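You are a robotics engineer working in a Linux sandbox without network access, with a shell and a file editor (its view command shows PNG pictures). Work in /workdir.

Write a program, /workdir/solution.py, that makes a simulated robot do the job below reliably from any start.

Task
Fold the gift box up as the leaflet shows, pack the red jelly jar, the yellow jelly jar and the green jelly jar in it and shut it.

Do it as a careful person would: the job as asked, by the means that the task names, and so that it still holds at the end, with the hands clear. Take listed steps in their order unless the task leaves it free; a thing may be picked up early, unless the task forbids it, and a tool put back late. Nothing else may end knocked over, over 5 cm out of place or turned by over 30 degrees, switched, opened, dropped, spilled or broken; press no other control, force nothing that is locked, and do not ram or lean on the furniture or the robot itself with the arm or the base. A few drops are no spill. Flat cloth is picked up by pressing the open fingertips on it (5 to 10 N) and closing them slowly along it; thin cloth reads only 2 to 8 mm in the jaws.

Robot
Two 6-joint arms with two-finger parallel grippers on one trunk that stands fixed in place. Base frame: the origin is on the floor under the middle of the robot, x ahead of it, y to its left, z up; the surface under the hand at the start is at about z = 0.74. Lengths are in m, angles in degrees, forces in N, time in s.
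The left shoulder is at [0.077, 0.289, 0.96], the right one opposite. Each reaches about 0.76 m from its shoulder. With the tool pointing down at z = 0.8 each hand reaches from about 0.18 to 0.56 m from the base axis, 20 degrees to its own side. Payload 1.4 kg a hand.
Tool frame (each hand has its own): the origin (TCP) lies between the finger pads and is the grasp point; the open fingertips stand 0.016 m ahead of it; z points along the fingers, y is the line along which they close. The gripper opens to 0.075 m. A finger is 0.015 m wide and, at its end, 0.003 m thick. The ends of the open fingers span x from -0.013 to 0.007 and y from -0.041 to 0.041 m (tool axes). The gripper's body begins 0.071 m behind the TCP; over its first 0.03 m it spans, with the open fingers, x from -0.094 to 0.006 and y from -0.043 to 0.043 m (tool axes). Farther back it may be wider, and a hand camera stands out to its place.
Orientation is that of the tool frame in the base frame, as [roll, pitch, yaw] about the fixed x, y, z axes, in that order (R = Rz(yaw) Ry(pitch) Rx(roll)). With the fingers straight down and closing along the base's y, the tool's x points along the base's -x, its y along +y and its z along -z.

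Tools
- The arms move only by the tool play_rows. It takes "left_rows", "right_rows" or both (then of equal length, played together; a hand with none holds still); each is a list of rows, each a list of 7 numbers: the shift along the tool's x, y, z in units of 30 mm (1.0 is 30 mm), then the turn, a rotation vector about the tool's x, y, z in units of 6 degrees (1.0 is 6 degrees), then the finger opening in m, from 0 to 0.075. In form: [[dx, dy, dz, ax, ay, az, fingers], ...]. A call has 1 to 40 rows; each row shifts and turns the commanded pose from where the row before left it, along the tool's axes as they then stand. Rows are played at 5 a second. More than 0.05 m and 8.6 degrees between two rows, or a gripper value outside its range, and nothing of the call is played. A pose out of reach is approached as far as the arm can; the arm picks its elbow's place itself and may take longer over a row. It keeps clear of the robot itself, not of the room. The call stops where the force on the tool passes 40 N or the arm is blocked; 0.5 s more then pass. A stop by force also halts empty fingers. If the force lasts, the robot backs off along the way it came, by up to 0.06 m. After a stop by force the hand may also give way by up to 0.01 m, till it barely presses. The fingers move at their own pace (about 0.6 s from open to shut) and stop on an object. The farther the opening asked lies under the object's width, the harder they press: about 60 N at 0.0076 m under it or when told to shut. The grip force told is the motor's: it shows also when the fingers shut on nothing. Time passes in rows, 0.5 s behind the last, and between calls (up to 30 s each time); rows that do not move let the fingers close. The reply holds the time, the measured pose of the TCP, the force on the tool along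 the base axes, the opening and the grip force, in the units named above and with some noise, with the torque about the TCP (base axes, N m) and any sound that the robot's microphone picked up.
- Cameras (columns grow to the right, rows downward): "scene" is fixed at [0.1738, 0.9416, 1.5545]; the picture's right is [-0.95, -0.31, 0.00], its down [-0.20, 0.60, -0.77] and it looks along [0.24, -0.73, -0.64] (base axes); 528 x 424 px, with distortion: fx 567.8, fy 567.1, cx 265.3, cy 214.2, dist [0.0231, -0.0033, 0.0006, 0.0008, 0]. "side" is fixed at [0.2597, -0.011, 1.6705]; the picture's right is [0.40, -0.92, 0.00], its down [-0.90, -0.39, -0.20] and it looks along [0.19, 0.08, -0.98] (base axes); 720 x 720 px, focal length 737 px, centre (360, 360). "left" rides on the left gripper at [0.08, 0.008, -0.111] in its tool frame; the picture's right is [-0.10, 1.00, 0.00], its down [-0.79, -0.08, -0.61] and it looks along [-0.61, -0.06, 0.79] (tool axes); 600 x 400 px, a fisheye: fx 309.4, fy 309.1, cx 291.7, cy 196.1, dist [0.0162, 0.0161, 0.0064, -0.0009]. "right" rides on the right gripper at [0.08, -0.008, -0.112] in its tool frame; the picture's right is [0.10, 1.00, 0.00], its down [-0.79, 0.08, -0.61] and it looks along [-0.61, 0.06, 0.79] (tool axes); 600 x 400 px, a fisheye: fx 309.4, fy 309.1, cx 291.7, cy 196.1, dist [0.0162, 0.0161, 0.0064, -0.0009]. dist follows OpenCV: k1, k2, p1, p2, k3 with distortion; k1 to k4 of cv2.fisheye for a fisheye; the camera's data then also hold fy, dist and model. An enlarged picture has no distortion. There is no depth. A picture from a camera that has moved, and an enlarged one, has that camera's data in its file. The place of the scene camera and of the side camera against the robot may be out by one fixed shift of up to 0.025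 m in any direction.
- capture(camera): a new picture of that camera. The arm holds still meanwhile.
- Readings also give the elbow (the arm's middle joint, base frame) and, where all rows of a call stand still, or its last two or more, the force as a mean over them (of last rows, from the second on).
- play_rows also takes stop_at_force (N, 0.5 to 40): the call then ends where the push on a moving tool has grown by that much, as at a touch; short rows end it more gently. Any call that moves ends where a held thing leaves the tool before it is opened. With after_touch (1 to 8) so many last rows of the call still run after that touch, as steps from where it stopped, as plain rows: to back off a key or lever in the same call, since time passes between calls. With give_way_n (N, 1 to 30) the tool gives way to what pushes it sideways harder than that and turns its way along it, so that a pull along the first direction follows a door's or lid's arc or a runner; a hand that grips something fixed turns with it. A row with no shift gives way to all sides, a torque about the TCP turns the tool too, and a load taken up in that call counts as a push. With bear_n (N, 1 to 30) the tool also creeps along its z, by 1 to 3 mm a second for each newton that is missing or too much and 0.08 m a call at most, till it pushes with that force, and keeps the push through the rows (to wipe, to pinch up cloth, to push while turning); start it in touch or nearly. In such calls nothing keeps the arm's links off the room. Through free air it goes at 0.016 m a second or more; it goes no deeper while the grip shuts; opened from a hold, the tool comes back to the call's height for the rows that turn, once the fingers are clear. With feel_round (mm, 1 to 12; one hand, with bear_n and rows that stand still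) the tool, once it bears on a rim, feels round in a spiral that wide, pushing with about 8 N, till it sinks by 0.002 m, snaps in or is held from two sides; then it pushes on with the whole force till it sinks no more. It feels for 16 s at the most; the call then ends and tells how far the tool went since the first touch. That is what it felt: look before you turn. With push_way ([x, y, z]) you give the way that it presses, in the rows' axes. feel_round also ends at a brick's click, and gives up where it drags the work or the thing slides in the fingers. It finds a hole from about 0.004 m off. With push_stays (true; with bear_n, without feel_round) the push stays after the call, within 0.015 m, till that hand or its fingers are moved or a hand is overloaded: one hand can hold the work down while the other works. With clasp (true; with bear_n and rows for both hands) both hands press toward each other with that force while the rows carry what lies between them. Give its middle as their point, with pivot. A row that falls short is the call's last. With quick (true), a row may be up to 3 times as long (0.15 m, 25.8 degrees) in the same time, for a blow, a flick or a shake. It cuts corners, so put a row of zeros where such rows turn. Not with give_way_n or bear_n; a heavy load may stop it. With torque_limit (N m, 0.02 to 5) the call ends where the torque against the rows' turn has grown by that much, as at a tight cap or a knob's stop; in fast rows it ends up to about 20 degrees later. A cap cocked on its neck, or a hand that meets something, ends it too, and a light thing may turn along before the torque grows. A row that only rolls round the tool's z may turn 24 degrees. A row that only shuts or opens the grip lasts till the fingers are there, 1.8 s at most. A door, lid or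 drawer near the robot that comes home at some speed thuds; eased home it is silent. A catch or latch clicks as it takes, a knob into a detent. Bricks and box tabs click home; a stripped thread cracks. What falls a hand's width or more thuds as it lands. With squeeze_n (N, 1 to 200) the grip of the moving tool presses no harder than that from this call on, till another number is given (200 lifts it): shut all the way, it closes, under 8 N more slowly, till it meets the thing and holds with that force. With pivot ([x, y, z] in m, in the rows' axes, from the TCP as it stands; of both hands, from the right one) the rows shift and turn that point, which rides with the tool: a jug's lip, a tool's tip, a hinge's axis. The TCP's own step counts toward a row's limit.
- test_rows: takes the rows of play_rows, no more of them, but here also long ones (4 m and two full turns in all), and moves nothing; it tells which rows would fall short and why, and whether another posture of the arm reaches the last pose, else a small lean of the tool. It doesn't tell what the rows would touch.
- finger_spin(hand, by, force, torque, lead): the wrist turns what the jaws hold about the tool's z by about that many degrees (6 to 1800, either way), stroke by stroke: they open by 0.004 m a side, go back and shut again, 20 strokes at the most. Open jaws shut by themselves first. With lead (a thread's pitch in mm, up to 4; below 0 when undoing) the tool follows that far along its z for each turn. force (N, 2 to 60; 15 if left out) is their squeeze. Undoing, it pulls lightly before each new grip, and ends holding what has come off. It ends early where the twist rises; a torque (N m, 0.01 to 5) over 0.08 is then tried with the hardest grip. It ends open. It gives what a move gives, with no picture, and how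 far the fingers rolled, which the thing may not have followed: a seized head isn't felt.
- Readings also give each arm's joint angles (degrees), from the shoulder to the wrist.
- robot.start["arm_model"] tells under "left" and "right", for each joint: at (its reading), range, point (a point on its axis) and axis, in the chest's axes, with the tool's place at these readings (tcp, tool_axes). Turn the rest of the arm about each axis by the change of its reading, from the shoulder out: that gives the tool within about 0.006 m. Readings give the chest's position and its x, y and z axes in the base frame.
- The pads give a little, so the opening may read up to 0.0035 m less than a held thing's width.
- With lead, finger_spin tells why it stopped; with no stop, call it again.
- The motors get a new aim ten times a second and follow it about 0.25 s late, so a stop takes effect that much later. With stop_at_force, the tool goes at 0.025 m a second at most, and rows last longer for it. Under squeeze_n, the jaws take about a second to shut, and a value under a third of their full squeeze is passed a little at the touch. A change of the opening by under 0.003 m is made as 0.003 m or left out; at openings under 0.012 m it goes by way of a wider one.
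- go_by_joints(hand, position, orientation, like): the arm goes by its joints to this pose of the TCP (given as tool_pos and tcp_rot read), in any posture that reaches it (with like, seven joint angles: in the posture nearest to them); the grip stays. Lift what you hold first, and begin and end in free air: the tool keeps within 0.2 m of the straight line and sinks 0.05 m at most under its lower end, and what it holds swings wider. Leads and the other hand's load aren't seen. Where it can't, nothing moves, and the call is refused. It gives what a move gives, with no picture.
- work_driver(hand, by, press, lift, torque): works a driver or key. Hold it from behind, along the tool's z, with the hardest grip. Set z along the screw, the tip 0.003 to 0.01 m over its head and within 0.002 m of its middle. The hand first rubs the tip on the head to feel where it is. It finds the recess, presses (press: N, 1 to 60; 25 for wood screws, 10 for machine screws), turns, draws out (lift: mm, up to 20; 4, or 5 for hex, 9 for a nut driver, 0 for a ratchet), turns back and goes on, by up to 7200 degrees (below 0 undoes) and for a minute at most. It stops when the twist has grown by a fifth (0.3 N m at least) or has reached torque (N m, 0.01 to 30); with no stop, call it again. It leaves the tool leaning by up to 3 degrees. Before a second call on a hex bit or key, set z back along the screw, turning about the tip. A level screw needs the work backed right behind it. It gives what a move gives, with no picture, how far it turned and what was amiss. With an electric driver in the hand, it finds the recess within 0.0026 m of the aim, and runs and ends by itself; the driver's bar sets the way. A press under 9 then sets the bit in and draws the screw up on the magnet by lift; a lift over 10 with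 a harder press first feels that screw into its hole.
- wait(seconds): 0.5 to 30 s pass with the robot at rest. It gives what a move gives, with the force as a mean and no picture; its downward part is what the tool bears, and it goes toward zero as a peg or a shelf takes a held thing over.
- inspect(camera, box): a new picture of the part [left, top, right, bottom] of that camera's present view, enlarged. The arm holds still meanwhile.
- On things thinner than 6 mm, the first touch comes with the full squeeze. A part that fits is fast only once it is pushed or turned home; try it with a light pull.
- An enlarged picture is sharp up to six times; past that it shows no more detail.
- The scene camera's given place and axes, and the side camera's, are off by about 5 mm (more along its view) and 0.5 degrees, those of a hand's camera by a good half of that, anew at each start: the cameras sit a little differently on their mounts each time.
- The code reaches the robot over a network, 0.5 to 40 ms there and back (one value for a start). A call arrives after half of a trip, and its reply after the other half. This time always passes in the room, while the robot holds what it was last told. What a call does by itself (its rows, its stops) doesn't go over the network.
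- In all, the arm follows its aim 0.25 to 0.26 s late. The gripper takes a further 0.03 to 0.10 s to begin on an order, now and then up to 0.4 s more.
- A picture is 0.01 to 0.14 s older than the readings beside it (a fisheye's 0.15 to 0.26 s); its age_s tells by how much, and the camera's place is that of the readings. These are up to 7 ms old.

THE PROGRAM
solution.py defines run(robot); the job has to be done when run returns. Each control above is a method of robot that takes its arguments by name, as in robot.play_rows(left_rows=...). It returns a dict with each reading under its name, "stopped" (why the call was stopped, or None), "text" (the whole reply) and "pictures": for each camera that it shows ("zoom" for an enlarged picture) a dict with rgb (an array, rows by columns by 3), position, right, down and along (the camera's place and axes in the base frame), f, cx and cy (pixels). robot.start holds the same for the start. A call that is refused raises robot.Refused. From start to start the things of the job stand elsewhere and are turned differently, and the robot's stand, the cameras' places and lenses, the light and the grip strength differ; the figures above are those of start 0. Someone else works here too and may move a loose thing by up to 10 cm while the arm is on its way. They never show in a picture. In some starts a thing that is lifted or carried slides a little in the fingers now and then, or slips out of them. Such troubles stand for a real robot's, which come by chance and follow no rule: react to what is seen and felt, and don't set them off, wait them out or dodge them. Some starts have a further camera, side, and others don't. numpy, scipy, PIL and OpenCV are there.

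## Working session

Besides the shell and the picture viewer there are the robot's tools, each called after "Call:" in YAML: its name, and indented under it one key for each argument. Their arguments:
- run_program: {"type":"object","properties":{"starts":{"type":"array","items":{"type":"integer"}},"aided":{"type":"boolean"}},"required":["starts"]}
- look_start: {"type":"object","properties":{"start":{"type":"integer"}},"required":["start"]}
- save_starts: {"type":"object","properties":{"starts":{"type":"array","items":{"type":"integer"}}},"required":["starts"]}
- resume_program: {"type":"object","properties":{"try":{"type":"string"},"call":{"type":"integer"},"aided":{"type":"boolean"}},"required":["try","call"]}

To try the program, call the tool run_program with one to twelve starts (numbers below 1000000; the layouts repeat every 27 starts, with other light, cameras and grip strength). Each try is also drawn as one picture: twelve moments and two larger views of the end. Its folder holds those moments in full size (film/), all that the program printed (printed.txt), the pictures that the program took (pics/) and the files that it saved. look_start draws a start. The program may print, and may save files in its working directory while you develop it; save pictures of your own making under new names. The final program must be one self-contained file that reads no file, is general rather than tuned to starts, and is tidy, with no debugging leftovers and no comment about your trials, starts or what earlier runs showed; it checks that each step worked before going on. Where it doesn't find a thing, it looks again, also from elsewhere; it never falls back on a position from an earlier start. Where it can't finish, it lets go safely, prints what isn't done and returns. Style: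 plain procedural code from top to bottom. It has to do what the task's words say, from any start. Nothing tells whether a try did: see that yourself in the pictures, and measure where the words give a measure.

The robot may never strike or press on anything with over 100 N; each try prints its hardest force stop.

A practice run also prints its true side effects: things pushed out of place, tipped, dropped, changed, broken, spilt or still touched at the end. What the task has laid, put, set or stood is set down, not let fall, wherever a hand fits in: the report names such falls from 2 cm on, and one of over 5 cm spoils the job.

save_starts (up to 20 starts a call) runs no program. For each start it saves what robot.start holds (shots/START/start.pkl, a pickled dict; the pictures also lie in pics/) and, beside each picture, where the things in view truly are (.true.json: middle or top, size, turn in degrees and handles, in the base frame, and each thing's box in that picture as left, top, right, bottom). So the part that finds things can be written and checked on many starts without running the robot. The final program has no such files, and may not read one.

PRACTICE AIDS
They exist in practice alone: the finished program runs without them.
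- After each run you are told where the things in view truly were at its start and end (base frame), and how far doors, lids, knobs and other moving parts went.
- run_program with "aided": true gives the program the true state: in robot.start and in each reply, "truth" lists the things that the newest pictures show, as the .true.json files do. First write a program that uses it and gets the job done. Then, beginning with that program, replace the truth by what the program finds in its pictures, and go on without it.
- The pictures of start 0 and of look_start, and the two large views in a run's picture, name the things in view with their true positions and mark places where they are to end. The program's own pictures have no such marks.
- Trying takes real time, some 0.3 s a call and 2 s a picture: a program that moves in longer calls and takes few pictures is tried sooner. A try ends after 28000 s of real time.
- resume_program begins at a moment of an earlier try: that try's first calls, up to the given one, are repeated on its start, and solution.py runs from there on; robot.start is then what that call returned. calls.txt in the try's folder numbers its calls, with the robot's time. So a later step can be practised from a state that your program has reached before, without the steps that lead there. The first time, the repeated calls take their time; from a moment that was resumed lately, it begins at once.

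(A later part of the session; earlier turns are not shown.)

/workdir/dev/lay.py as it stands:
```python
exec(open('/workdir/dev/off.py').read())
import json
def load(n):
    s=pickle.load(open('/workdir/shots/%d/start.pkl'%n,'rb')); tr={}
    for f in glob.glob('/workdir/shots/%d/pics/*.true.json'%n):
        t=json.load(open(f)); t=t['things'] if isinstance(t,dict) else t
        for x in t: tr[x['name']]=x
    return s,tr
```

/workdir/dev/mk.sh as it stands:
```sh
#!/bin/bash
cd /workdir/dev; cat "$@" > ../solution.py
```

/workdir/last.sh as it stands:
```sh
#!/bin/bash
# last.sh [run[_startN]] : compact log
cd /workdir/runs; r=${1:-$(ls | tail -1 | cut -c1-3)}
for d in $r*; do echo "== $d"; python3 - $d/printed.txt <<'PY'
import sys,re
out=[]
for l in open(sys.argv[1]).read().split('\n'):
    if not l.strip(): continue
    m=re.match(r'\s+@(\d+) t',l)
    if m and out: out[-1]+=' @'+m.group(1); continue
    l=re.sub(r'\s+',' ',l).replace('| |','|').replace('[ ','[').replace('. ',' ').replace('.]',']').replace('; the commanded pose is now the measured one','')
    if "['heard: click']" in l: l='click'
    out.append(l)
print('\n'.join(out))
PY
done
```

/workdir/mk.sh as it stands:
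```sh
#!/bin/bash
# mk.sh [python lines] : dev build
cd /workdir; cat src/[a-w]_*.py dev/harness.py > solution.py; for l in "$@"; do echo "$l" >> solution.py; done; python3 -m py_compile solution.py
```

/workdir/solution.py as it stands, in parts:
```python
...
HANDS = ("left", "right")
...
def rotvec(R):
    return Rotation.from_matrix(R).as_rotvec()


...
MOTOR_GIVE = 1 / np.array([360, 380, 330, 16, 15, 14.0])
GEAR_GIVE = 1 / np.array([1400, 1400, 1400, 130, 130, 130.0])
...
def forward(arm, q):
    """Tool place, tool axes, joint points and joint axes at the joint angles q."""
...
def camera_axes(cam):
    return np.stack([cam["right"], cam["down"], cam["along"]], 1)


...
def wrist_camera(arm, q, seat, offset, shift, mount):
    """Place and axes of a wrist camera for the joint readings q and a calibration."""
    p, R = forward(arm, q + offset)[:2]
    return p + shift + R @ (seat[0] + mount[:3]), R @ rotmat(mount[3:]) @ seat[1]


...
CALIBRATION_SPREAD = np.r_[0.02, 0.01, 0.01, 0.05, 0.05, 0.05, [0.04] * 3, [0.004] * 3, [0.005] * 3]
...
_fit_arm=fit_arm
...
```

```bash
cd /workdir && cat src/m_sides.py src/n_jars.py
```

```text
# ---------------------------------------------------------------- the ears and the side walls
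def fold_flap(hand, flap, x, y, axes_at, top, newtons, hold):
    """Push an upright flap round at the point (x, y), far past square, and let it spring back."""
    out = END[hand] * box_axes()[:, 0]

    def at(angle, push=0.0):
        return pushing(hand, axes_at(angle), flap, END[hand] * x, y, {flap: angle}, push)

    place, R = on_panel(flap, [END[hand] * x, y, -18], {flap: min(S.angle[flap], 0)})[0], axes_at(0)
    play({hand: [via(hand, place + 0.08 * out + 0.06 * UP, R), via(hand, place + 0.04 * out + 0.01 * UP, R)]}, hold=SETTLE)
    learn_sag(hand)
    play({hand: [aim(hand, place, R)]}, step=0.02)
    play({hand: [at(a, newtons) for a in (*range(0, top - 5, 15), top)]}, step=0.011, hold=hold)
    play({hand: [at(a) for a in range(top - 15, 50, -20)]}, step=0.015)
    withdraw(hand, 0.1, 0.03 * out)


def fold_ears(hand):
    """With the other hand holding the box, fold in those ears at this hand's end that still stand out."""
    front, back = "front ear" + MARK[hand], "back ear" + MARK[hand]
    hold_front(OTHER[hand])
    if S.angle[back] < EAR_IN:
        fold_flap(hand, back, 123.5, 66, lambda a: blend(stance(hand, 25, 50, -30), stance(hand, 20, 40, -45),
                                                        (a - 20) / 140), 163, 1.2, 3)
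    if S.angle[front] < EAR_IN:
        fold_flap(hand, front, 120.5, -83, lambda a: stance(hand, 0, 38, 0), 163, 1.2, 3)
    release_front(OTHER[hand])
    look(shift=0.015, folds={front: (86, -20, 115), back: (86, -20, 115), "back": (74, 55, 100), **nearby("front")})


def ears_in(hand):
    return min(S.angle["front ear" + MARK[hand]], S.angle["back ear" + MARK[hand]]) > EAR_IN


def straighten_back():
    """Push the back wall upright again from behind the lid's wing."""
    hold_front("right")
    R, start = stance("left", 10, 40, 0), S.angle["back"] - 10

    def at(angle, x=108):
        return via("left", on_panel("back", [-x, 169, -7], {"back": angle})[0], R)

    play({"left": [at(start, 175), at(start)]})
    play({"left": [at(a) for a in np.linspace(start, 97, 5)]}, step=0.01, hold=5)
    play({"left": [at(80), at(70), at(70, 175)]}, step=0.02)
    release_front("right")
    look(shift=0.015, folds={"back": (85, 55, 100), **nearby("front", "lid")})


def roll_side(hand):
    """Raise the outer wall at this hand's end, roll the inner wall over the ears and press its tab home."""
    e, holder, y = END[hand], OTHER[hand], -24
    outer, top, inner = (name + MARK[hand] for name in ("outer", "top", "inner"))
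    spot, axes = hold_front(holder)

    def tilted(degrees):
        pivot, Q = np.array([-e * 90.8, 0, 0]), turn([0, -e, 0], degrees)
        return aim(holder, on_box(*(pivot + Q @ (spot - pivot))) + 0.0006 * degrees * UP, box_axes() @ Q @ axes,
                   push=-2 * UP * (degrees == 0))

    def leaning(degrees):
        return box_axes() @ turn([0, e, 0], degrees) @ lean(90, 20, 90)

    def raising(angle):
        return pushing(hand, leaning(50), outer, e * np.interp(angle, [10, 70], [198, 188]), y, {outer: angle}, 1)

    def rolling(angle):
        R, first = leaning(np.interp(angle, [0, 95], [50, 0])), min(0.8 * angle, 88)
        place, Q = on_panel(inner, [e * np.interp(angle, [70, 130], [188, 194]), y, -CARD / 2],
                            {outer: 90, top: first, inner: angle - first})
        gap = np.interp(angle, [10, 75], [0, 1]) * (np.interp(angle, [100, 130], [102, 97]) - e * in_box(place)[0]) / 1000
        return aim(hand, place, R, gap, 2 * Q[:, 2], finger(R, gap + 0.003, e * box_axes()[:, 0]))

    R = leaning(50)
    point = corner(R, -UP)
    play({holder: [tilted(3.5)]}, step=0.01)
    hover({hand: (on_box(e * 226, y, 2), R, point)})
    play({hand: [aim(hand, on_box(e * x, y, 4), R, point=point) for x in (226, 198)]}, step=0.01)
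    play({hand: [raising(8)], holder: [tilted(0)]}, step=0.01)
    play({hand: [raising(a) for a in (20, 32, 44, 56, 68, 80, 90)]}, step=0.02)
    play({hand: [rolling(a) for a in range(10, 171, 10)]}, step=0.005, squeeze_n=200)
    clinch(hand, leaning(0), e * 88, y)
    play({hand: [via(hand, on_box(e * 170, -40, 150), stance(hand, 0, 38, 0), 0.03)]})
    release_front(holder)
    look(shift=0.015, folds={outer: (90, 0, 95), top: (90, 0, 110), inner: (90, 0, 110), **nearby("front", "back")})


def clinch(hand, R, x, y):
    """Squeeze a rolled wall together and draw it down till its tab clicks into the base."""
    clicks = S.clicks
    grip(hand, 0, hold=7, squeeze_n=35)
    grip(hand, 0, squeeze_n=11)
    for newtons, z in ((17, 13), (22, 9)):
        play({hand: [aim(hand, on_box(x, y, z), R, 0, -newtons * UP)]}, step=0.004, hold=2)
        if S.clicks > clicks:
            break
    play({hand: [aim(hand, where(hand)[0], R)]}, step=0.01)
    grip(hand, 0.03, squeeze_n=200)
    withdraw(hand, 0.08)


def side_done(hand):
    return S.angle["outer" + MARK[hand]] > 82 and S.angle["top" + MARK[hand]] + S.angle["inner" + MARK[hand]] > 160


def lean_lid_back():
    """Bend the lid backward, out of the way of the jars."""
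    hold_front("left")
    R = stance("right", 60, 45, 60)

    def at(angle, off=0.0, newtons=0.0):
        place, Q = on_panel("lid", [45, 200, CARD / 2 + off], {"lid": angle})
        return aim("right", place, R, 0, -newtons * Q[:, 2], corner(R, -Q[:, 2]))

    start = max(S.angle["lid"], -5)
    play({"right": [at(start, 40), at(start, 5)]})
    play({"right": [at(a, 0, 1.3) for a in np.linspace(start, -50, 6)]}, step=0.015, hold=10)
    play({"right": [at(-35), at(-15), at(0), at(0, 40)]}, step=0.02)
    release_front("left")
    look(shift=0.015, folds={"lid": (-20, -45, 20), **nearby("tuck")})

# ---------------------------------------------------------------- handling the jars
JAR_GAP = 0.064
PACKING_LEAN = 30
LEANS = (30, 20, 38, 45, 52, 56, 60, 64)
STORE = [np.array([x, y, STANDING]) for x, y in ((0.515, -0.185), (0.592, -0.118), (0.58, -0.185))]


def other_jars(colour):
    return [place for c, place in S.jars.items() if c != colour]


def obstacles(colour):
    """The middles of the other jars, and places that fill the box once its walls stand."""
    filling = [on_box(x, y) for x in range(-72, 73, 24) for y in (-32, 32)] if S.angle["front"] > 45 else []
    return other_jars(colour) + filling


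def jar_point(R):
    """Tool point of a held jar's middle; leaning far, the hand grips higher to keep its camera off the table."""
    tilt = np.degrees(np.arccos(-R[2, 2]))
    return -np.interp(tilt, [56, 64], [0.01, 0.021]) * R[2] + [0, 0, np.interp(tilt, [50, 64], [0, 0.008])]


def at_jar(hand, middle, R, height=0.0, gap=0.0):
    return via(hand, middle + height * UP, R, gap, point=jar_point(R))


def jar_axes(hand, colour, middle, tilt, gap=JAR_GAP):
    """Tool axes with a given lean that reach a jar's place and keep fingers and camera off other things, or None."""
    best, radial = (-np.inf, None), bearing(middle - S.arm[hand].point[0])
    for off in (0, 15, -15, 30, -30, 45, -45, 60, -60, 80, -80):
        R, room = lean(radial + off, tilt, radial + off), 0.01
        lens = middle + R @ (LENS - jar_point(R))
        for other in obstacles(colour):
            ahead, aside, _ = np.abs((other - middle) @ turn(UP, radial + off))
            room = min(room, np.hypot(max(ahead - 0.02, 0), aside - gap / 2 - 0.003) - JAR - 0.006)
            if lens[2] < TABLE + 0.075 and apart(lens, other) < 0.055:
                room = -np.inf
        if room > best[0] + 0.001 and reaches(hand, middle, R, jar_point(R)):
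            best = room, R
    return best[1]


def holds_jar(hand):
    return 0.034 < opening(hand) < 0.047


def hover_over_jar(hand, colour, tilt):
    """Take a last look at a jar from just above; gives the axes to grasp it with, or None if it isn't there."""
    guess, R = S.jars[colour], jar_axes(hand, colour, S.jars[colour], tilt)
    play({hand: [at_jar(hand, guess - 0.04 * R[:, 2], R, height, JAR_GAP) for height in (0.1, -0.058 * R[2, 2])]},
         step=0.04, hold=SETTLE, squeeze_n=200)
    learn_sag(hand)
    seen = spot_jar(wrist_view(hand), colour, guess, 0.04)
    if seen is None:
        find_jar(colour, guess)
        return None
    S.jars[colour] = seen
    return R if apart(seen, guess) < 0.008 else None


def take_jar(hand, colour, R):
    middle = S.jars[colour]
    play({hand: [at_jar(hand, middle, R, height, JAR_GAP) for height in (0.045, 0.02, 0)]}, step=0.015)
    if where(hand, jar_point(R))[0][2] > middle[2] + 0.008:
        raise Trouble("the fingers did not get down round the %s jar" % colour)
    grip(hand, 0, hold=6, squeeze_n=40)
    if not holds_jar(hand):
        raise Trouble("the %s hand missed the %s jar" % (hand, colour))
    S.carried = hand, colour, R
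    play({hand: [at_jar(hand, middle, R, height) for height in (0.03, 0.06)]}, step=0.02)


def set_jar_down(hand, colour, middle, R):
    """Lower the held jar on to a place, let go and rise clear of it."""
    play({hand: [at_jar(hand, middle, R, 0.024)]}, step=0.02, hold=SETTLE)
    if not holds_jar(hand):
        raise Trouble("the %s jar slipped out of the hand" % colour)
    learn_sag(hand)
    play({hand: [at_jar(hand, middle, R, -0.001)]}, step=0.008, hold=1)
    gap = opening(hand) + 0.008
    grip(hand, gap)
    S.carried, S.jars[colour] = None, middle
    play({hand: [at_jar(hand, middle, R, height, gap) for height in (0.035, 0.07)]}, step=0.02)


def at_hand(colour, place):
    return jar_axes("right", colour, place, PACKING_LEAN) is not None


def in_the_way(colour):
    place = S.jars[colour]
    stored = min(apart(place, spot) for spot in STORE)
    return stored > 0.012 and (stored < 0.058 or place[0] < 0.505 or apart(place, TURNING_PLACE) < 0.268
                               or not at_hand(colour, place))


def free_places(hand, colour):
    """Where a hand may stand a jar, the nearest first: in the store, or within reach of the right hand."""
    places = STORE if hand == "right" else np.array([0.5, 0, STANDING]) + grid(0.1, 0.15, 0.025)
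    for place in sorted(places, key=lambda p: apart(p, S.jars[colour])):
        if (off_blank(place) > 0.03 or hand == "left" and on_card(place)) and at_hand(colour, place) \
                and min(apart(place, other) for other in obstacles(colour)) > 0.052:
            yield place


def moves_for(colour):
    """The ways (lean, hand, place) to stand a jar out of the way; the left hand takes only what the right cannot."""
    hand = "right" if apart(S.jars[colour], S.arm["right"].point[0]) < 0.69 or S.jars[colour][1] < 0.05 else "left"
    for tilt in LEANS:
        if jar_axes(hand, colour, S.jars[colour], tilt) is not None:
            yield from ((tilt, hand, place) for place in free_places(hand, colour)
                        if jar_axes(hand, colour, place, tilt, 0.05) is not None)


def next_move():
    """The jar to move next, with lean, hand and place; far jars go first, as the others would be in their way."""
    moves = [(c, *move) for c in filter(in_the_way, COLOURS) for move in islice(moves_for(c), 1)]
    return min(moves, key=lambda move: (-max(move[1], 40), apart(S.jars[move[0]], move[3])), default=None)


def store_jar():
    """Stand one jar where it is clear of the folding."""
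    colour, tilt, hand, place = next_move()
    R = hover_over_jar(hand, colour, tilt)
    if R is not None:
        take_jar(hand, colour, R)
        R = jar_axes(hand, colour, place, tilt, 0.05)
        play({hand: [at_jar(hand, place, R, 0.06)]})
        set_jar_down(hand, colour, place, R)
    if hand == "left":
        park(hand)


def packed(colour):
    x, y, _ = in_box(S.jars[colour])
    return abs(x) < 80 and abs(y) < 42


def free_slot(colour):
    """The leftmost place in the box that has room for a jar, or else the roomiest."""
    slots = [on_box(x, -2, CARD + 21) for x in range(-48, 57, 2)]
    return max(slots, key=lambda slot: min(0.046, *(apart(slot, other) for other in other_jars(colour))))


def pack_jar(colour):
    """Carry a jar in over the box's right end, stand it there and see that it stands."""
    R, gate = stance("right", 0, PACKING_LEAN, 0), on_box(210, -25, 100)
    play({"right": [at_jar("right", gate, R, 0.04, JAR_GAP)]}, step=0.04)
    if not at_hand(colour, S.jars[colour]):
        raise Trouble("the %s jar stands out of reach" % colour)
    axes = hover_over_jar("right", colour, PACKING_LEAN)
    if axes is None:
        return
    slot = free_slot(colour)
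    x = in_box(slot)[0]
    take_jar("right", colour, axes)
    play({"right": [at_jar("right", p, R) for p in (gate, on_box(x + 60, -20, 100), on_box(x, -6, 95))]})
    set_jar_down("right", colour, slot, R)
    play({"right": [at_jar("right", on_box(x + 30, -15, 110), R, 0, JAR_GAP)]}, hold=SETTLE)
    seen = spot_jar(wrist_view("right"), colour, slot, 0.03)
    play({"right": [at_jar("right", gate, R, 0.01, JAR_GAP)]})
    if seen is None:
        find_jar(colour, slot)
```

```bash
cd /workdir && cat src/o_lid.py src/w_main.py dev/harness.py dev/x3.py brief.sh
```

```text
# ---------------------------------------------------------------- the lid
def tuck_grip(hand, angles=None):
    """Place and axes at which a hand holds the tuck by its faces, from its own end."""
    e, slant = END[hand], np.radians(28)
    place, Q = on_panel("tuck", [e * 55, 235, 0], angles)
    z, x = Q @ [-e * np.cos(slant), -np.sin(slant), 0], Q @ [e * np.sin(slant), -np.cos(slant), 0]
    return place, np.stack([x, np.cross(z, x), z], 1)


def hold_tuck(hand):
    place, R = tuck_grip(hand)
    play({hand: [via(hand, place - d * R[:, 2], R, 0.04) for d in (0.1, 0.045)]}, hold=SETTLE)
    learn_sag(hand)
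    play({hand: [via(hand, place - d * R[:, 2], R, 0.04) for d in (0.02, 0)]}, step=0.015)
    grip(hand, 0, hold=5, squeeze_n=40)
    if not 0.0005 < opening(hand) < 0.004:
        raise Trouble("the %s hand missed the tuck" % hand)


def release_tuck(hand):
    grip(hand, 0.035)
    withdraw(hand, 0.1)


def fold_wing(hand):
    wing = "wing" + MARK[hand]
    hold_tuck(OTHER[hand])
    fold_flap(hand, wing, 117.6, 158, lambda a: blend(stance(hand, 20, 50, -10), stance(hand, 25, 55, -15),
                                                      (a - 20) / 140), 168, 1.8, 20)
    release_tuck(OTHER[hand])
    look(shift=0.015, folds={wing: (96, -20, 120), **nearby("lid", "tuck")})


def bend_tuck():
    hold_tuck("right")
    lid, tuck = S.angle["lid"], S.angle["tuck"]

    def at(lid, tuck):
        return via("right", *tuck_grip("right", {"lid": lid, "tuck": tuck}))

    play({"right": [at(lid + (-15 - lid) * t, tuck + (92 - tuck) * t) for t in np.linspace(0, 1, 8)[1:]]},
         step=0.02, hold=3)
    play({"right": [at(-15, a) for a in (75, 60, 45)]}, step=0.02)
    release_tuck("right")
    look(shift=0.015, folds={"tuck": (42, 0, 70), "lid": (-12, -35, 15)})


def fork(tilt, gap, facing):
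    """Axes of the right hand astride the lid's top crease, and the lower corner of one fingertip."""
    R = turn(box_axes()[:, 0], tilt) @ stance("right", 0, 28, 0)
    return R, finger(R, gap + 0.001, facing * box_axes()[:, 1]) + corner(R, -UP) * [1, 0, 0]


def on_tuck(lid, tuck, tilt, gap, newtons=0.0, off=(0, 0, 0)):
    """Waypoint at which the near finger bears on the tuck and pushes it toward the lid's hinge."""
    (R, point), angles = fork(tilt, gap, 1), {"lid": lid, "tuck": tuck}
    place = on_panel("tuck", [40, np.interp(lid, [0, 15], [249.5, 245]), -CARD / 2], angles)[0] + box_axes() @ off
    return via("right", place, R, gap, -newtons * on_panel("lid", TCP, angles)[1][:, 1], point)


def on_lid(lid, tilt, gap, newtons):
    """Waypoint at which the far finger bears on the lid."""
    R, point = fork(tilt, gap, -1)
    place, Q = on_panel("lid", [40, 172, -CARD / 2], {"lid": lid})
    return aim("right", place, R, gap, newtons * Q[:, 2], point)


def shut_lid():
    """Push the tuck down, pinch it under the lid, guide it in behind the front wall and press the lid home."""
    lid, tuck = S.angle["lid"], S.angle["tuck"]
    play({"right": [on_tuck(lid, tuck, 10, 0.07, 0, off)
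                    for off in ((0.1, 0.02, 0.05), (0, 0.02, 0.04), (0, 0.012, 0.008))]}, hold=SETTLE, squeeze_n=200)
    learn_sag("right")
    stations = [(8, 56, 5, 0.07, 1), (12, 66, 2, 0.07, 1.5), (15, 78, -1, 0.07, 2), (17, 90, -4, 0.065, 2.5),
                (19, 102, -7, 0.06, 3), (21, 112, -9, 0.055, 3.5), (22, 114, -10, 0.046, 3)]
    way = [on_tuck(lid, tuck, 10, 0.07), on_tuck(lid + 10, tuck + 5, 8, 0.07, 0.5)]
    play({"right": way + [on_tuck(*s) for s in stations if sum(s[:2]) > lid + tuck + 20]}, step=0.006)
    play({"right": [on_tuck(22, 114, -10, 0.036, 2)]}, step=0.004, hold=4, squeeze_n=8)
    play({"right": [on_tuck(a, 114, a - 32, 0.036) for a in (32, 42, 52, 58, 64)]}, step=0.008, hold=2)
    play({"right": [on_lid(66, 26, 0.04, 1), on_lid(68, 18, 0.046, 2), on_lid(70, 8, 0.056, 2)]}, step=0.005, squeeze_n=200)
    play({"right": [on_lid(a, 0, 0.065, 3) for a in (72, 78, 84, 90)] + [on_lid(90, 0, 0.065, 8)]},
         step=0.006, hold=30)
    move("right", goal_pose("right")[0] + 0.07 * UP)
    look(shift=0.015, folds={"lid": (90, 0, 93), "tuck": (90, 30, 100)})


def lid_shut():
    return S.angle["lid"] > 85

# ---------------------------------------------------------------- the job
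EAR_IN = 72
LIFTED = 9


def let_go():
    """Put back a jar that is still held, open both hands and draw them clear."""
    if S.carried and holds_jar(S.carried[0]):
        hand, colour, R = S.carried
        here = np.r_[where(hand, jar_point(R))[0][:2], STANDING]
        play({hand: [at_jar(hand, place, R, 0.08) for place in (here, S.jars[colour])]})
        set_jar_down(hand, colour, S.jars[colour], R)
    for hand in HANDS:
        if where(hand)[0][2] < TABLE + 0.22:
            play({hand: [np.r_[read_joints(hand), S.arm[hand].goal[6]]]})
            grip(hand, max(opening(hand) + 0.012, 0.035), squeeze_n=200)
            withdraw(hand, 0.05)
            play({hand: [aloft(hand)]})


def come_clear():
    """Get both hands back to their parking places, whatever has happened."""
    for _ in range(4):
        try:
            let_go()
            return park(*HANDS)
        except Trouble as trouble:
            print("Drawing back once more, as %s." % trouble)


def take_stock(creases):
    """After a mishap: see anew where the box and a jar that has slipped are, and how the creases at work stand."""
    come_clear()
    locked = [name + MARK[h] for h in HANDS if side_done(h) for name in ("front ear", "back ear", "outer", "top", "inner")]
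    folds = {name: (a, a - 30, max(a, min(a + 30, 100))) for name, a in S.angle.items() if abs(a) > 10 and name not in locked}
    look(0.06, 20, folds | {name: (S.angle[name], -30, 114) for name in creases})
    if S.carried:
        colour, S.carried = S.carried[1], None
        find_jar(colour, S.jars[colour])
        park(*HANDS)


def until(done, step, what, creases=(), tries=4):
    """Do a step that works on some creases, again if need be, till its result is seen."""
    for _ in range(tries):
        if done():
            return
        try:
            step()
        except Trouble as trouble:
            print("Trying again, as %s." % trouble)
            take_stock(creases)
    if not done():
        raise Trouble(what)


def clear_jars():
    until(lambda: next_move() is None, store_jar, "the jars could not be moved aside", tries=16)


def arrange():
    """One step toward the flat blank's lying in front of the robot, lid to the left, with no jar in its way."""
    (turn_blank if blank_near() and not blank_turned() else shift_blank)()
    for colour in filter(in_the_way, COLOURS):
        find_jar(colour, S.jars[colour])
    clear_jars()


def lay_out():
    for colour in COLOURS:
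        find_jar(colour)
    clear_jars()
    look(0.03)
    until(blank_placed, arrange, "the flat box could not be laid out", tries=18)


def prepare_walls():
    """One step toward the blank's lying in its place with room for a fingertip under the tuck and the front wall."""
    if not blank_placed(0.018):
        arrange()
    elif S.angle["tuck"] < LIFTED:
        crimp("left", "tuck", -20, 208.7, 260.2)
    else:
        crimp("left", "front", -48, -51, -108.3)


def raise_walls():
    angle = S.angle
    until(lambda: angle["back"] > 20 or blank_placed(0.018) and min(angle["tuck"], angle["front"]) >= LIFTED, prepare_walls,
          "the walls could not be lifted off the table", ["tuck", "front"], 16)
    until(lambda: angle["back"] > 76, raise_back, "the back wall does not stand", ["back"])
    until(lambda: angle["front"] > 74, raise_front, "the front wall does not stand", ["front"])


def bring_box(place):
    until(lambda: box_at(place), lambda: place_box(place), "the box could not be put straight")


def close_sides():
    for hand in HANDS[::-1]:
        bring_box(FOLDING_PLACE)
        until(lambda: ears_in(hand), lambda: fold_ears(hand), "the %s ears are not folded in" % hand,
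              [name + MARK[hand] for name in ("front ear", "back ear")])
    until(lambda: S.angle["back"] > 80, straighten_back, "the back wall does not stand")
    for hand in HANDS:
        bring_box(FOLDING_PLACE)
        until(lambda: side_done(hand), lambda: roll_side(hand), "the %s side wall is not locked" % hand,
              [name + MARK[hand] for name in ("outer", "top", "inner")])


def pack():
    until(lambda: S.angle["lid"] < -10, lean_lid_back, "the lid is in the way", ["lid"])
    bring_box(PACKING_PLACE)
    for colour in COLOURS:
        until(lambda: packed(colour), lambda: pack_jar(colour), "the %s jar is not packed" % colour, tries=8)
    look()


def shut():
    for hand in HANDS[::-1]:
        wing = "wing" + MARK[hand]
        until(lambda: S.angle[wing] > 88, lambda: fold_wing(hand), "the %s wing is not folded" % hand, [wing])
    until(lambda: S.angle["tuck"] > 30, bend_tuck, "the tuck is not folded", ["tuck"])
    until(lid_shut, shut_lid, "the lid is not shut", ["lid", "tuck"])


def run(robot):
    wake(robot)
    try:
        get_bearings()
        lay_out()
        raise_walls()
        close_sides()
        pack()
        shut()
        print("The box is folded, packed and shut.")
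    except Trouble as trouble:
        print("Not done: %s." % trouble)
    come_clear()

# ================================================================ dev harness
import pickle, os, glob, time, sys, traceback
np.set_printoptions(precision=3,suppress=True,linewidth=170)
CFG=SimpleNamespace(fix=False,trace=False,stop=None,pics=False)
class Wrapped:
    def __init__(s,r,n): s.r=r; s.n=n; s.start=r.start; s.Refused=r.Refused; s.truth=[]
    def __getattr__(s,k):
        f=getattr(s.r,k)
        def g(**kw):
            s.n+=1; out=f(**kw); s.last=out
            if k in('capture','inspect'):
                if 'truth' in out: truth_update(out)
            elif k!='test_rows':
                extra=[l for l in out['text'].split('\n') if not any(l.startswith(k) for k in ('left_','right_','clock','chest','left joints','right joints','stops so far'))]
                if extra: print('   !',s.n,caller(),str(extra)[:260])
            return out
        return g
def caller():
    return '/'.join('%s:%d'%(f.name,f.lineno) for f in traceback.extract_stack() if f.name in globals() and f.name not in('caller','run','until','play','_play','send','staged','move','grip'))[-60:]
NAMES={'front wall':'front','back wall':'back','lid':'lid','tuck flap':'tuck'}
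for a,b in (('right','+'),('left','-')):
    NAMES.update({a+' front ear':'front ear'+b,a+' back ear':'back ear'+b,a+' lid wing':'wing'+b,a+' outer wall':'outer'+b,a+' wall top':'top'+b,a+' inner wall':'inner'+b})
def things(r):
    t=r['truth']
    if isinstance(t,dict): t=t['things']
    return {x['name'].replace('gift box ',''):x for x in t}
def truth_update(r):
    t=things(r); V=S.true
    for k,v in t.items():
        if 'now' in v: V.angle[NAMES[k]]=v['now']; V.when[NAMES[k]]=S.robot.n if hasattr(S,'robot') else 0
        if 'jar' in k:
            c=k.split()[0]; p=np.array(v['centre']); V.jars[c]=p; V.jar_tilt[c]=v.get('tilt')
    if 'gift box' in t:
        b=t['gift box']; c=np.array(b['centre'][:2]); fresh={NAMES[k] for k in t if k in NAMES}
        def chain(n): return [] if PANELS[n][0]=='base' else [PANELS[n][0]]+chain(PANELS[n][0])
        parts=[k for k in t if k in NAMES and 'pivot' in t[k]]
        free=sorted({a for k in parts for a in chain(NAMES[k])}-fresh)
        def f(x):
            Fm=panel_frames({**V.angle,**dict(zip(free,x[3:]))}); out=[x[:2]-c,[(x[2]-b['yaw'])*0.001],(x[3:]-[V.angle[n] for n in free])*2e-5]
            for k in parts:
                n=NAMES[k]; R,tt=Fm[n]; Q=turn(UP,x[2]); p=Q@(R@[*PANELS[n][1],0]+tt)/1000+[*x[:2],TABLE]; ax=Q@R@[*PANELS[n][2],0]; d=p-t[k]['pivot']
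                out.append(d-ax*(d@ax))
            return np.concatenate(out)
        x=least_squares(f,[*c,b['yaw'],*[V.angle[n] for n in free]],x_scale=[.001,.001,1]+[1]*len(free)).x; V.centre=x[:2]; V.yaw=x[2]; V.tilt=b.get('tilt')
        for n,a in zip(free,x[3:]):
            if abs(a-V.angle[n])>2: V.angle[n]=a
            V.when[n]=S.robot.n if hasattr(S,'robot') else 0
def mine(p):
    o,m,a=S.gauge; return np.r_[m+turn(UP,a)[:2,:2]@(p[:2]-o),p[2:]]
def short(k): return k.replace(' ear','E').replace('front','fr').replace('back','bk')
def show(tag):
    V=S.true; old=V.shown; ch={k:v for k,v in V.angle.items() if abs(v-old.get(k,0))>1.9}; old.update(ch)
    return '%s %s | c %s %.1f%s'%(tag,' '.join('%s=%.0f'%(short(k),v) for k,v in ch.items()),np.round(mine(V.centre)*1000),wrap(V.yaw+S.gauge[2]),' TILT %s'%V.tilt if V.tilt else '')
def pack_view(v): return {**{k:x for k,x in v.items() if k not in('rgb','light','warm','pale','card','jar','free')},'mask':cv2.imencode('.png',np.uint8(v['free']))[1],'png':cv2.imencode('.png',v['rgb'])[1]}
def record(kind,**d):
    S.records=getattr(S,'records',0)+1; V=S.true
    if S.aided and hasattr(S,'gauge'):
        d['true']=dict(centre=mine(V.centre),yaw=V.yaw+S.gauge[2],angle=dict(V.angle),jars={c:mine(p) for c,p in V.jars.items()},jar_tilt=dict(V.jar_tilt),age={k:S.robot.n-n for k,n in V.when.items()})
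    pickle.dump(d,open('rec_%03d_%s.pkl'%(S.records,kind),'wb'))
_locate=locate
def locate(views,shift,swing,folds):
    prior=dict(centre=S.centre.copy(),yaw=S.yaw,angle=dict(S.angle)); t0=time.time()
    share=_locate(views,shift,swing,folds); t0=time.time()-t0
    who=[f.name for f in traceback.extract_stack() if f.name in globals() and f.name not in('look','locate')][-1]
    record('box',views=[pack_view(v) for v in views],prior=prior,args=(shift,swing,folds),who=who)
    if S.aided and hasattr(S,'gauge'):
        V=S.true; e=(S.centre-mine(V.centre))*1000; ey=wrap(S.yaw-V.yaw-S.gauge[2]); ea={k:S.angle[k]-v for k,v in V.angle.items() if abs(S.angle[k]-v)>3 and S.robot.n-V.when.get(k,-9)<5}
        print('#%d'%S.records,show(who),'|',' '.join('%s=%.0f'%(short(k),S.angle[k]) for k in folds if S.robot.n-V.when.get(k,-9)>=5),'| err %s %.1f'%(np.round(e,1),ey),' '.join('%s%+.0f'%(short(k),v) for k,v in ea.items()),'sh %.2f'%share,'%.0fs'%t0 if t0>2 else '')
        if CFG.fix:
            if np.linalg.norm(e)>5 or abs(ey)>2.5: S.centre=mine(V.centre); S.yaw=wrap(V.yaw+S.gauge[2]); print('    FIXED POSE')
            for k,v in V.angle.items():
                if abs(S.angle[k]-v)>7: S.angle[k]=v
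    else: print('#%d'%S.records,who,' '.join('%s=%.0f'%(short(k),S.angle[k]) for k in folds),np.round(S.centre*1000),'%.1f sh %.2f'%(S.yaw,share))
    return share
_look=look
def look(*a,**k):
    _look(*a,**k); mark()
    if CFG.stop and CFG.stop(): raise SystemExit
_spot=spot_jar
def spot_jar(view,colour,around,half):
    p=_spot(view,colour,around,half)
    record('jar',views=[pack_view(view)],args=(colour,around,half))
    if S.aided:
        q=mine(S.true.jars[colour]) if colour in S.true.jars else None
        e=None if p is None or q is None else np.round((p-q)[:2]*1000,1)
        if p is None or q is None or np.linalg.norm(e)>(4 if half<0.1 else 8) or S.true.jar_tilt.get(colour): print('#%d'%S.records,'jar',colour,half,'seen',p,'true',q,'err',e,S.true.jar_tilt.get(colour))
    elif p is None: print('#%d'%S.records,'jar',colour,half,'none')
    return p
_play=play
def play(paths,**k):
    _play(paths,**k)
    if CFG.trace and S.aided:
        cam=CFG.trace if isinstance(CFG.trace,str) else 'scene'; c=S.fixed[cam]; (u,v),z=project(c,on_box(0,0,50)); h=0.24*c['f']/z; H,W=c['size']
        r=S.robot.inspect(camera=cam,box=[int(np.clip(a,0,m)) for a,m in ((u-h,W),(v-h,H),(u+h,W),(v+h,H))])
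        tag=caller().split('/')[-2:]; 
        if CFG.pics: save(tag[-1].replace(':','_'),r['pictures']['zoom']['rgb'])
        print('     ',show('/'.join(tag)),' '.join('%s F%s o%.1f'%(h[0],np.round(force(h)),opening(h)*1000) for h in paths))
def save(name,rgb):
    S.shot=getattr(S,'shot',0)+1; cv2.imwrite('v%02d_%s.jpg'%(S.shot,name),rgb[...,::-1])
def fingerprint(r): return '%.1f_'%r['clock']+'_'.join('%.1f'%(v*1000) for h in HANDS for v in r[h+'_tool_pos'])
def mark():
    S.reading=S.robot.wait(seconds=0.5)
    d={k:v for k,v in vars(S).items() if k not in('robot','shot')}
    d['n']=S.robot.n; d['reading']={k:v for k,v in S.reading.items() if k not in('pictures','truth')}
    key='%s_%d'%(os.path.basename(os.getcwd()),S.robot.n)
    pickle.dump(d,open('/workdir/state/%s.pkl'%key,'wb'))
    open('/workdir/state/index.txt','a').write('%s %s %s\n'%(key,fingerprint(S.reading),S.robot.n))
    print('      @%d t%.0f'%(S.robot.n,S.reading['clock']))
STAGES=['get_bearings','lay_out','raise_walls','close_sides','pack','shut']
def begin(robot):
    if robot.start.get('clock',0)>0.5:
        me=np.array([float(v) for v in fingerprint(robot.start).split('_')])
        rows=[l.split() for l in open('/workdir/state/index.txt')][::-1]
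        key,fp,n=min(rows,key=lambda r:np.abs(np.array([float(v) for v in r[1].split('_')])-me).sum())
        vars(S).update(pickle.load(open('/workdir/state/%s.pkl'%key,'rb'))); S.robot=Wrapped(robot,S.n); S.reading=robot.start; [vars(a).setdefault('sure',True) for a in S.arm.values()]
        print('resumed',key,fp,fingerprint(robot.start)); S.aided=S.aided and 'truth' in robot.start; return
    S.stage=0; S.aided='truth' in robot.start
    S.true=SimpleNamespace(angle=dict.fromkeys(PANELS,0.0),jars={},jar_tilt={},shown={},when={})
    if S.aided: truth_update(robot.start)
    S.fixed={k:{**{a:b for a,b in c.items() if a!='rgb'},'size':c['rgb'].shape[:2]} for k,c in robot.start['pictures'].items() if k not in HANDS}
    wake(Wrapped(robot,0))
_align=align_camera
def align_camera(view,shift,swing):
    out=_align(view,shift,swing)
    if 'q' in view:
        S.cal=getattr(S,'cal',0)+1; S.shares=getattr(S,'shares',[])+[round(out[2],2)]
        pickle.dump(dict(views=[pack_view(view)],prior=dict(centre=S.centre,yaw=S.yaw,angle=dict(S.angle)),args=(shift,swing),arm=S.arm),open('cal_%03d.pkl'%S.cal,'wb'))
    return out
_calibrate=calibrate
def calibrate(hand):
    S.shares=[]; ok=_calibrate(hand); a=S.arm[hand]
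    print(hand,ok,np.round(np.degrees(a.offset),1),np.round(a.shift*1000),np.round(a.mount[:3]*1000),getattr(a,'count',0),'%.2f'%getattr(a,'misfit',0),np.sort(S.shares)[:4]); return ok
_fit_arm=fit_arm
def fit_arm(arm,sightings):
    arm.misfit=_fit_arm(arm,sightings); arm.count=len(sightings); return arm.misfit
def run(robot):
    t0=time.time(); begin(robot)
    try:
        while S.stage<len(STAGES):
            globals()[STAGES[S.stage]]()
            if S.stage==0:
                if S.aided: S.gauge=(S.true.centre.copy(),S.centre.copy(),wrap(S.yaw-S.true.yaw)); print('gauge',np.round((S.centre-S.true.centre)*1000,1),'%.2f'%S.gauge[2])
            S.stage+=1; mark()
            if CFG.stop and CFG.stop(): return
        print('DONE')
    except Trouble as trouble:
        print('NOT DONE:',trouble,[f.name for f in traceback.extract_tb(sys.exc_info()[2])][-5:])
    except SystemExit: return
    come_clear()
    if S.aided: print(' '.join('%s=%.0f'%(short(k),v) for k,v in S.true.angle.items() if k!='base'))
    print('cpu %.0f real %.0f'%(time.process_time(),time.time()-t0)); print(' '*2100)
def after(name): return lambda: name in [f.name for f in traceback.extract_stack()]
def run(robot):
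    begin(robot); rng=np.random.default_rng(5); out=[]
    for hand in HANDS:
        arm,side=S.arm[hand],SIDE[hand]; poses=[]
        while len(poses)<34:
            R=lean(rng.uniform(-180,180) if len(poses)%2 else -side*rng.uniform(0,100),rng.uniform(0,58),-side*rng.uniform(-60,120))
            sight=R@[-0.45,0,0.89]; p=on_box(rng.uniform(-140,140),rng.uniform(-70,170))-sight*rng.uniform(0.17,0.36)-R@LENS
            ends=np.vstack([p,p+BULK@R.T])
            if ends[:,2].min()<0.81 or sight[2]>-0.55 or ends[:,0].min()<0.22 or ends[:,0].max()>0.62 or side*p[1]<-0.2 or not reaches(hand,p,R,TCP): continue
            poses.append(solve(arm,p,R,TCP))
        last=arm.goal[:6]
        while poses:
            q=poses.pop(int(np.argmin([np.abs(q-last).max() for q in poses])))
            low=min(forward(arm,a+arm.offset)[0][2] for a in np.linspace(last,q,8)); last=q
            if low<0.8: play({hand:[aloft(hand)]})
            play({hand:[np.r_[q,0.0]]},step=0.04,hold=SETTLE)
            view,prec,share=align_camera(wrist_view(hand),0.02,3)
            out.append(dict(kind='view',hand=hand,share=share,prec=prec,goal=q,raw=S.reading[hand+'_joint angles'],**{k:view[k] for k in('position','right','down','along','q','seat')}))
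        n=0
        while n<12:
            place=np.array([rng.uniform(0.3,0.54),side*rng.uniform(-0.08,0.25) if hand=='left' else rng.uniform(-0.12,0.15),TABLE])
            if abs(off_blank(place))<0.015: continue
            if off_blank(place)<0: place[2]+=CARD/1000
            R=lean(-side*rng.uniform(-20,100),rng.uniform(0,45),-side*rng.uniform(-20,60)); point=corner(R,-UP)
            if not all(reaches(hand,place+h*UP,R) for h in (0,0.07)) or apart(place,np.array([0.53,-0.18]))<0.17: continue
            n+=1; hover({hand:(place,R,point)})
            for d in (0.002,0.006,0.01,0.014,0.018,0.022):
                play({hand:[aim(hand,place-d*UP,R,point=point)]},step=0.005,hold=2)
                if force(hand)[2]>6: break
            e=(where(hand,point)[0][2]-place[2])*1000
            print(hand,np.round(place[:2],2),np.round(R[:,2],2),'%.1f/%.0f'%(e,force(hand)[2]),np.round(np.degrees(read_joints(hand))))
            out.append(dict(kind='touch',hand=hand,q=read_joints(hand),goal=arm.goal[:6],point=point,z=place[2],F=force(hand),e=e))
            play({hand:[via(hand,place+0.09*UP,R,point=point)]})
        play({hand:[aloft(hand)]}); park(hand)
    pickle.dump((S.arm,out,S.centre,S.yaw),open('exp.pkl','wb'))
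#!/bin/bash
# brief.sh [run] : only the noteworthy lines
cd /workdir; ./last.sh $1 | python3 -c "
import sys,re
for l in sys.stdin:
    l=l.rstrip()
    if l=='click': continue
    m=re.match(r'#(\d+) (\w+) (.*?)\| ?c \[(.*?)\] (\S+).*?err \[(.*?)\] (\S+)(.*)sh (\S+)(.*)',l)
    if m:
        e=max(abs(float(v)) for v in m[6].split()); bad=[x for x in m[8].split() if abs(int(re.search(r'[+-]\d+$',x)[0]))>6 and not re.match('(top|inner|..E)',x)]
        print(m[2],m[3].strip(),'[%s %.0f]'%(m[4].strip(),float(m[5])),*(['ERR',m[6],m[7]] if e>3 or abs(float(m[7]))>1 else []),*bad,*(['sh'+m[9]] if float(m[9])<0.88 else []),*m[10].split()[-1:],end='; ')
    else: print('\n'+l[:230])
" | cat -s | grep -v '^$'
```

```bash
cd /workdir && ./mk.sh && cat dev/rec.py | head -30 && cat > dev/e1.py <<'EOF'
import sys,pickle; sys.path.insert(0,'/workdir')
from solution import *
import solution as M
arms,out,centre,yaw=pickle.load(open('/workdir/runs/087_start3/exp.pkl','rb'))
import copy
for hand in HANDS:
    arm=copy.deepcopy(arms[hand])
    views=[o for o in out if o['kind']=='view' and o['hand']==hand and o['share']>0.8]
    T=[o for o in out if o['kind']=='touch' and o['hand']==hand]
    def terr(arm):
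        e=[]
        for t in T:
            y=(t['q']-t['goal'])/MOTOR_GIVE*GEAR_GIVE
            p,R=forward(arm,t['q']+y+arm.offset)[:2]; e.append(((p+arm.shift+R@t['point'])[2]-t['z'])*1000)
        return np.array(e)
    def res(arm,V):
        r=[]
        for v in V:
            p,R=wrist_camera(arm,v['q'],v['seat'],arm.offset,arm.shift,arm.mount); r.append(np.r_[(p-v['position'])*1000,np.degrees(rotvec(R@camera_axes(v).T))])
        return np.array(r)
    print(hand,len(views),'orig',np.degrees(arm.offset),arm.shift*1000,arm.mount[:3]*1000,np.degrees(arm.mount[3:]))
    print(' touch',terr(arm).round(1)); r=res(arm,views); print(' res mean',r.mean(0),'sd',r.std(0))
    sg=[(v,np.linalg.cholesky(np.linalg.inv(np.linalg.inv(v['prec'])+np.diag(np.repeat([0.0007,0.0025],3)**2))).T) for v in views]
    m=M._fit_arm(arm,sg)
    print(' refit',m,np.degrees(arm.offset),arm.shift*1000,arm.mount[:3]*1000,np.degrees(arm.mount[3:]))
    print(' touch',terr(arm).round(1)); r=res(arm,views); print(' res mean',r.mean(0),'sd',r.std(0))
EOF
python3 dev/e1.py
```

```text
exec(open('/workdir/dev/lay.py').read())
def unpack(v):
    v=dict(v); v['rgb']=cv2.imdecode(v.pop('png'),1)
    if 'mask' in v: v['free']=cv2.imdecode(v.pop('mask'),0).astype(np.float32)
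    elif 'seat' in v:
        R=camera_axes(v)@v['seat'][1].T; v['free']=free_of_gripper(v,v['position']-R@v['seat'][0],R,GAP)
    return develop(v)
GAP=0.0
def rec(path):
    d=pickle.load(open(path,'rb')); d['views']=[unpack(v) for v in d['views']]; return d
def find(run,n): return glob.glob('/workdir/runs/%s*/rec_%03d_*.pkl'%(run,n))[0]
def setstate(st): S.centre=np.array(st['centre']).copy(); S.yaw=st['yaw']; S.angle=dict(st['angle'])
def draw(view,states,scale=1.0,gain=True):
    im=view['rgb'][...,::-1].astype(np.float32); im=(255*np.clip(im/max(60,np.percentile(im,99.5)),0,1)**0.8).astype(np.uint8)
    im[cv2.Canny(np.uint8(view['free']*255),50,100)>0]=(255,0,255)
    im=cv2.resize(im,None,fx=scale,fy=scale,interpolation=cv2.INTER_CUBIC)
    for st,col in states:
        fr=box_frames(st['centre'],st['yaw'],st['angle']); e,t,s=visible_edges(view,fr)
        px,z=project(view,edge_points(fr,e))
        for (u,v),sd in zip(px,s):
            if abs(u)<5000 and abs(v)<5000: cv2.circle(im,(int((u+.5)*scale),int((v+.5)*scale)),1,col if sd else (col[0]//2+100,col[1]//2,col[2]//2+100),-1)
    return im
def now(): return dict(centre=S.centre.copy(),yaw=S.yaw,angle=dict(S.angle))
left 33 orig [-0.335 -0.354  0.223  0.315 -0.968  6.214] [-4.472 -1.542 -3.559] [-2.922  1.477 -3.118] [ 0.365  0.012 -0.06 ]
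 touch [ 0.  -0.3 -0.   1.4 -1.7 -2.4 -0.8  2.4 -2.5 -0.6 -0.3  1.8]
 res mean [-0.589  0.98   0.858 -0.183 -0.159  0.218] sd [1.569 1.306 1.445 0.191 0.204 0.162]
 refit 1.1126113678062453 [-0.113  0.169  0.009  0.278 -0.971  6.19 ] [-4.047 -0.908 -1.65 ] [-2.786  2.148 -2.605] [ 0.406 -0.012 -0.069]
 touch [-1.4 -1.1 -0.8 -0.  -1.9 -2.8 -1.9  0.9 -2.3 -1.1 -1.1  0.6]
 res mean [ 0.361  0.299 -0.047 -0.087  0.08  -0.018] sd [1.191 1.195 1.223 0.176 0.188 0.157]
right 33 orig [ 0.14   0.318  0.323  2.812  2.152 -1.855] [ 4.472  1.542 -7.441] [ 0.88  -2.227 -1.724] [-0.185 -0.266  0.007]
 touch [-4.7 -7.2 -6.  -6.1 -7.1 -6.8 -7.9 -5.4 -8.9 -7.8 -9.3 -6.4]
 res mean [ 13.891 -10.496  -0.222  -0.211   0.162   1.079] sd [3.341 2.218 1.785 0.175 0.241 0.175]
 refit 1.3643705674058237 [-1.087  0.395 -0.311  3.146  2.026 -1.983] [-17.449  15.046  -5.62 ] [-0.996 -2.223  2.461] [-0.275 -0.244  0.005]
 touch [-0.9 -3.9 -2.5 -2.1 -4.  -2.8 -4.6 -1.8 -4.9 -4.1 -5.8 -2.5]
 res mean [ 0.368 -0.191  0.032  0.043  0.088  0.019] sd [1.599 1.519 1.671 0.18  0.234 0.16 ]
```

```bash
cd /workdir && ls runs/087_start3 | head -20; grep -n -i -E "box|side eff|pushed" runs/087_start3/*.txt | cut -c1-260 | head -20; ./brief.sh 085_start3 | head -40
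```

```text
cal_029.pkl
cal_030.pkl
cal_031.pkl
cal_032.pkl
cal_033.pkl
cal_034.pkl
cal_035.pkl
cal_036.pkl
cal_037.pkl
cal_038.pkl
cal_039.pkl
cal_040.pkl
cal_041.pkl
cal_042.pkl
cal_043.pkl
cal_044.pkl
cal_045.pkl
cal_046.pkl
cal_047.pkl
cal_048.pkl
== 085_start3
left True [-0.3 -0.4 0.2 0.3 -1 6.2] [-4 6 -4] [-3 1 -3] 14 0.76 [0.96 0.97 0.97 0.97]
right True [0.1 0.3 0.3 2.8 2.2 -1.9] [5 9 -7] [1 -2 -2] 13 0.96 [0.58 0.98 0.98 0.98]
#1 calibrate_both [355 97] -14.5 sh 0.97
gauge [-6.9 -7.6] -0.13 @66
#2 jar red 0.25 seen [0.727 -0.079 0.757] true [0.734 -0.074 0.761] err [-6.2 -5.4] 0
#4 jar yellow 0.25 seen None true [0.587 0.023 0.761] err None 0
#5 jar yellow 0.25 seen [0.576 0.014 0.765] true [0.587 0.023 0.761] err [-11.3 -8.4] 0
lay_out  [355 97 -14] @115; shift_blank  [401 49 -13] @126; turn_blank  [404 48 -2] @145; shift_blank  [417 40 -2] @160; crimp tuck=10 [417 37 -2] @174; crimp tuck=20 [417 37 -2] @189; crimp fr=12 [419 40 -2] @203; 
Trying again, as the right hand finds nothing to press on.
take_stock  [419 37 -3] @219; 
Trying again, as the right hand finds nothing to press on.
take_stock  [419 34 -3] @235; 
Trying again, as the right hand finds nothing to press on.
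take_stock  [419 31 -3] @251; 
Trying again, as the right hand finds nothing to press on.
take_stock  [418 29 -3] @267; 
NOT DONE: the back wall does not stand ['run', 'raise_walls', 'until']
fr=12 bk=-0 lid=-0 tuck=20 frE+=0 bkE+=-0 wing+=0 outer+=0 top+=-0 inner+=-0 frE-=0 bkE-=0 wing-=0 outer-=0 top-=-0 inner-=-0
cpu 27 real 258
```

```bash
cd /workdir && cat > dev/e2.py <<'EOF'
import sys,pickle; sys.path.insert(0,'/workdir')
from solution import *
import solution as M
arms,out,centre,yaw=pickle.load(open('/workdir/runs/087_start3/exp.pkl','rb'))
import copy
rng=np.random.default_rng(0)
def fit(arm,sg,T,spread,tip):
    def misfit(x):
        o=[x/spread]
        for view,w in sg:
            p,R=wrist_camera(arm,view['q'],view['seat'],x[:6],x[6:9],x[9:15]); o.append(w@np.r_[p-view['position'],rotvec(R@camera_axes(view).T)])
        for t in T:
            y=(t['q']-t['goal'])/MOTOR_GIVE*GEAR_GIVE
            p,R=forward(arm,t['q']+y+x[:6])[:2]; o.append([((p+x[6:9]+R@t['point'])[2]-t['z'])/tip])
        return np.concatenate(o)
    f=least_squares(misfit,np.r_[arm.offset,arm.shift,arm.mount],x_scale=spread,loss='soft_l1',f_scale=2.0,ftol=1e-4)
    arm.offset,arm.shift,arm.mount=f.x[:6],f.x[6:9],f.x[9:]
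for hand in HANDS:
    views=[o for o in out if o['kind']=='view' and o['hand']==hand and o['share']>0.8]
    T=[o for o in out if o['kind']=='touch' and o['hand']==hand]
    sg=[(v,np.linalg.cholesky(np.linalg.inv(np.linalg.inv(v['prec'])+np.diag(np.repeat([0.0007,0.0025],3)**2))).T) for v in views]
    def terr(arm):
        e=[]
        for t in T:
            y=(t['q']-t['goal'])/MOTOR_GIVE*GEAR_GIVE
            p,R=forward(arm,t['q']+y+arm.offset)[:2]; e.append(((p+arm.shift+R@t['point'])[2]-t['z'])*1000)
        return np.array(e)
    def res(arm,V):
        return np.array([np.r_[(p-v['position'])*1000,np.degrees(rotvec(R@camera_axes(v).T))] for v in V for p,R in [wrist_camera(arm,v['q'],v['seat'],arm.offset,arm.shift,arm.mount)]])
    for nt,tip in ((0,1),(2,0.001),(2,0.0005),(12,0.001)):
        E=[];RR=[];MM=[]
        for k in range(8):
            arm=copy.deepcopy(arms[hand]); i=rng.permutation(len(sg))[:14]; j=rng.permutation(12)[:nt]
            fit(arm,[sg[a] for a in i],[T[a] for a in j],CALIBRATION_SPREAD,tip); e=terr(arm); E.append((e.mean(),e.std())); RR.append(np.sqrt((res(arm,views)**2).mean(0))); MM.append(np.r_[arm.mount[:3],arm.shift[2]]*1000)
        E=np.array(E); print(hand,nt,tip,'mean',E[:,0].round(1),'sd %.1f'%E[:,1].mean(),'cam',np.mean(RR,0).round(2),'mount',np.mean(MM,0).round(1),np.std(MM,0).round(1))
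EOF
python3 dev/e2.py
```

```text
left 0 1 mean [-0.5 -1.7 -1.7  1.4 -0.3 -3.3 -4.  -0. ] sd 1.2 cam [1.3  1.39 1.29 0.19 0.21 0.17] mount [-2.6  2.1 -2.8 -2.2] [0.3 0.3 1.8 2.4]
left 2 0.001 mean [-0.6 -2.3  0.1  1.1  0.5 -0.8 -0.7 -1.1] sd 1.0 cam [1.45 1.31 1.23 0.2  0.21 0.16] mount [-2.9  2.2 -2.1  0.1] [0.3 0.4 0.8 2. ]
left 2 0.0005 mean [ 0.2  0.2 -0.4  0.3  0.9  0.2 -0.3 -0.5] sd 1.0 cam [1.37 1.25 1.25 0.2  0.21 0.16] mount [-2.9  2.2 -1.6 -0.1] [0.1 0.5 0.6 0.9]
left 12 0.001 mean [-0.1 -0.1 -0.1 -0.  -0.1  0.1 -0.1 -0.1] sd 0.9 cam [1.49 1.26 1.23 0.2  0.21 0.16] mount [-2.8  2.1 -1.9  1. ] [0.3 0.6 0.3 0.6]
right 0 1 mean [-3.7 -1.8 -1.8 -4.7 -2.2 -3.8 -1.8 -3.2] sd 1.3 cam [1.69 1.77 1.71 0.2  0.27 0.16] mount [-0.8 -1.9  3.  -5. ] [0.5 0.5 1.  1.6]
right 2 0.001 mean [-2.2 -1.2 -1.7 -1.3 -1.3 -2.  -0.  -2.3] sd 1.3 cam [1.62 1.63 1.66 0.2  0.26 0.16] mount [-1.2 -2.2  4.3 -3.3] [0.3 0.2 0.7 1. ]
right 2 0.0005 mean [ 0.7  0.1 -0.6 -0.2 -1.1  0.5  0.4 -1.3] sd 1.2 cam [1.7  1.7  1.71 0.2  0.26 0.16] mount [-1.  -2.4  5.3 -0.8] [0.5 0.4 0.8 1.9]
right 12 0.001 mean [-0.2 -0.3 -0.3 -0.2 -0.3 -0.3 -0.1 -0.5] sd 1.1 cam [1.77 1.74 1.72 0.21 0.28 0.15] mount [-0.9 -2.5  5.1 -0.4] [0.6 0.4 0.2 0.6]
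```

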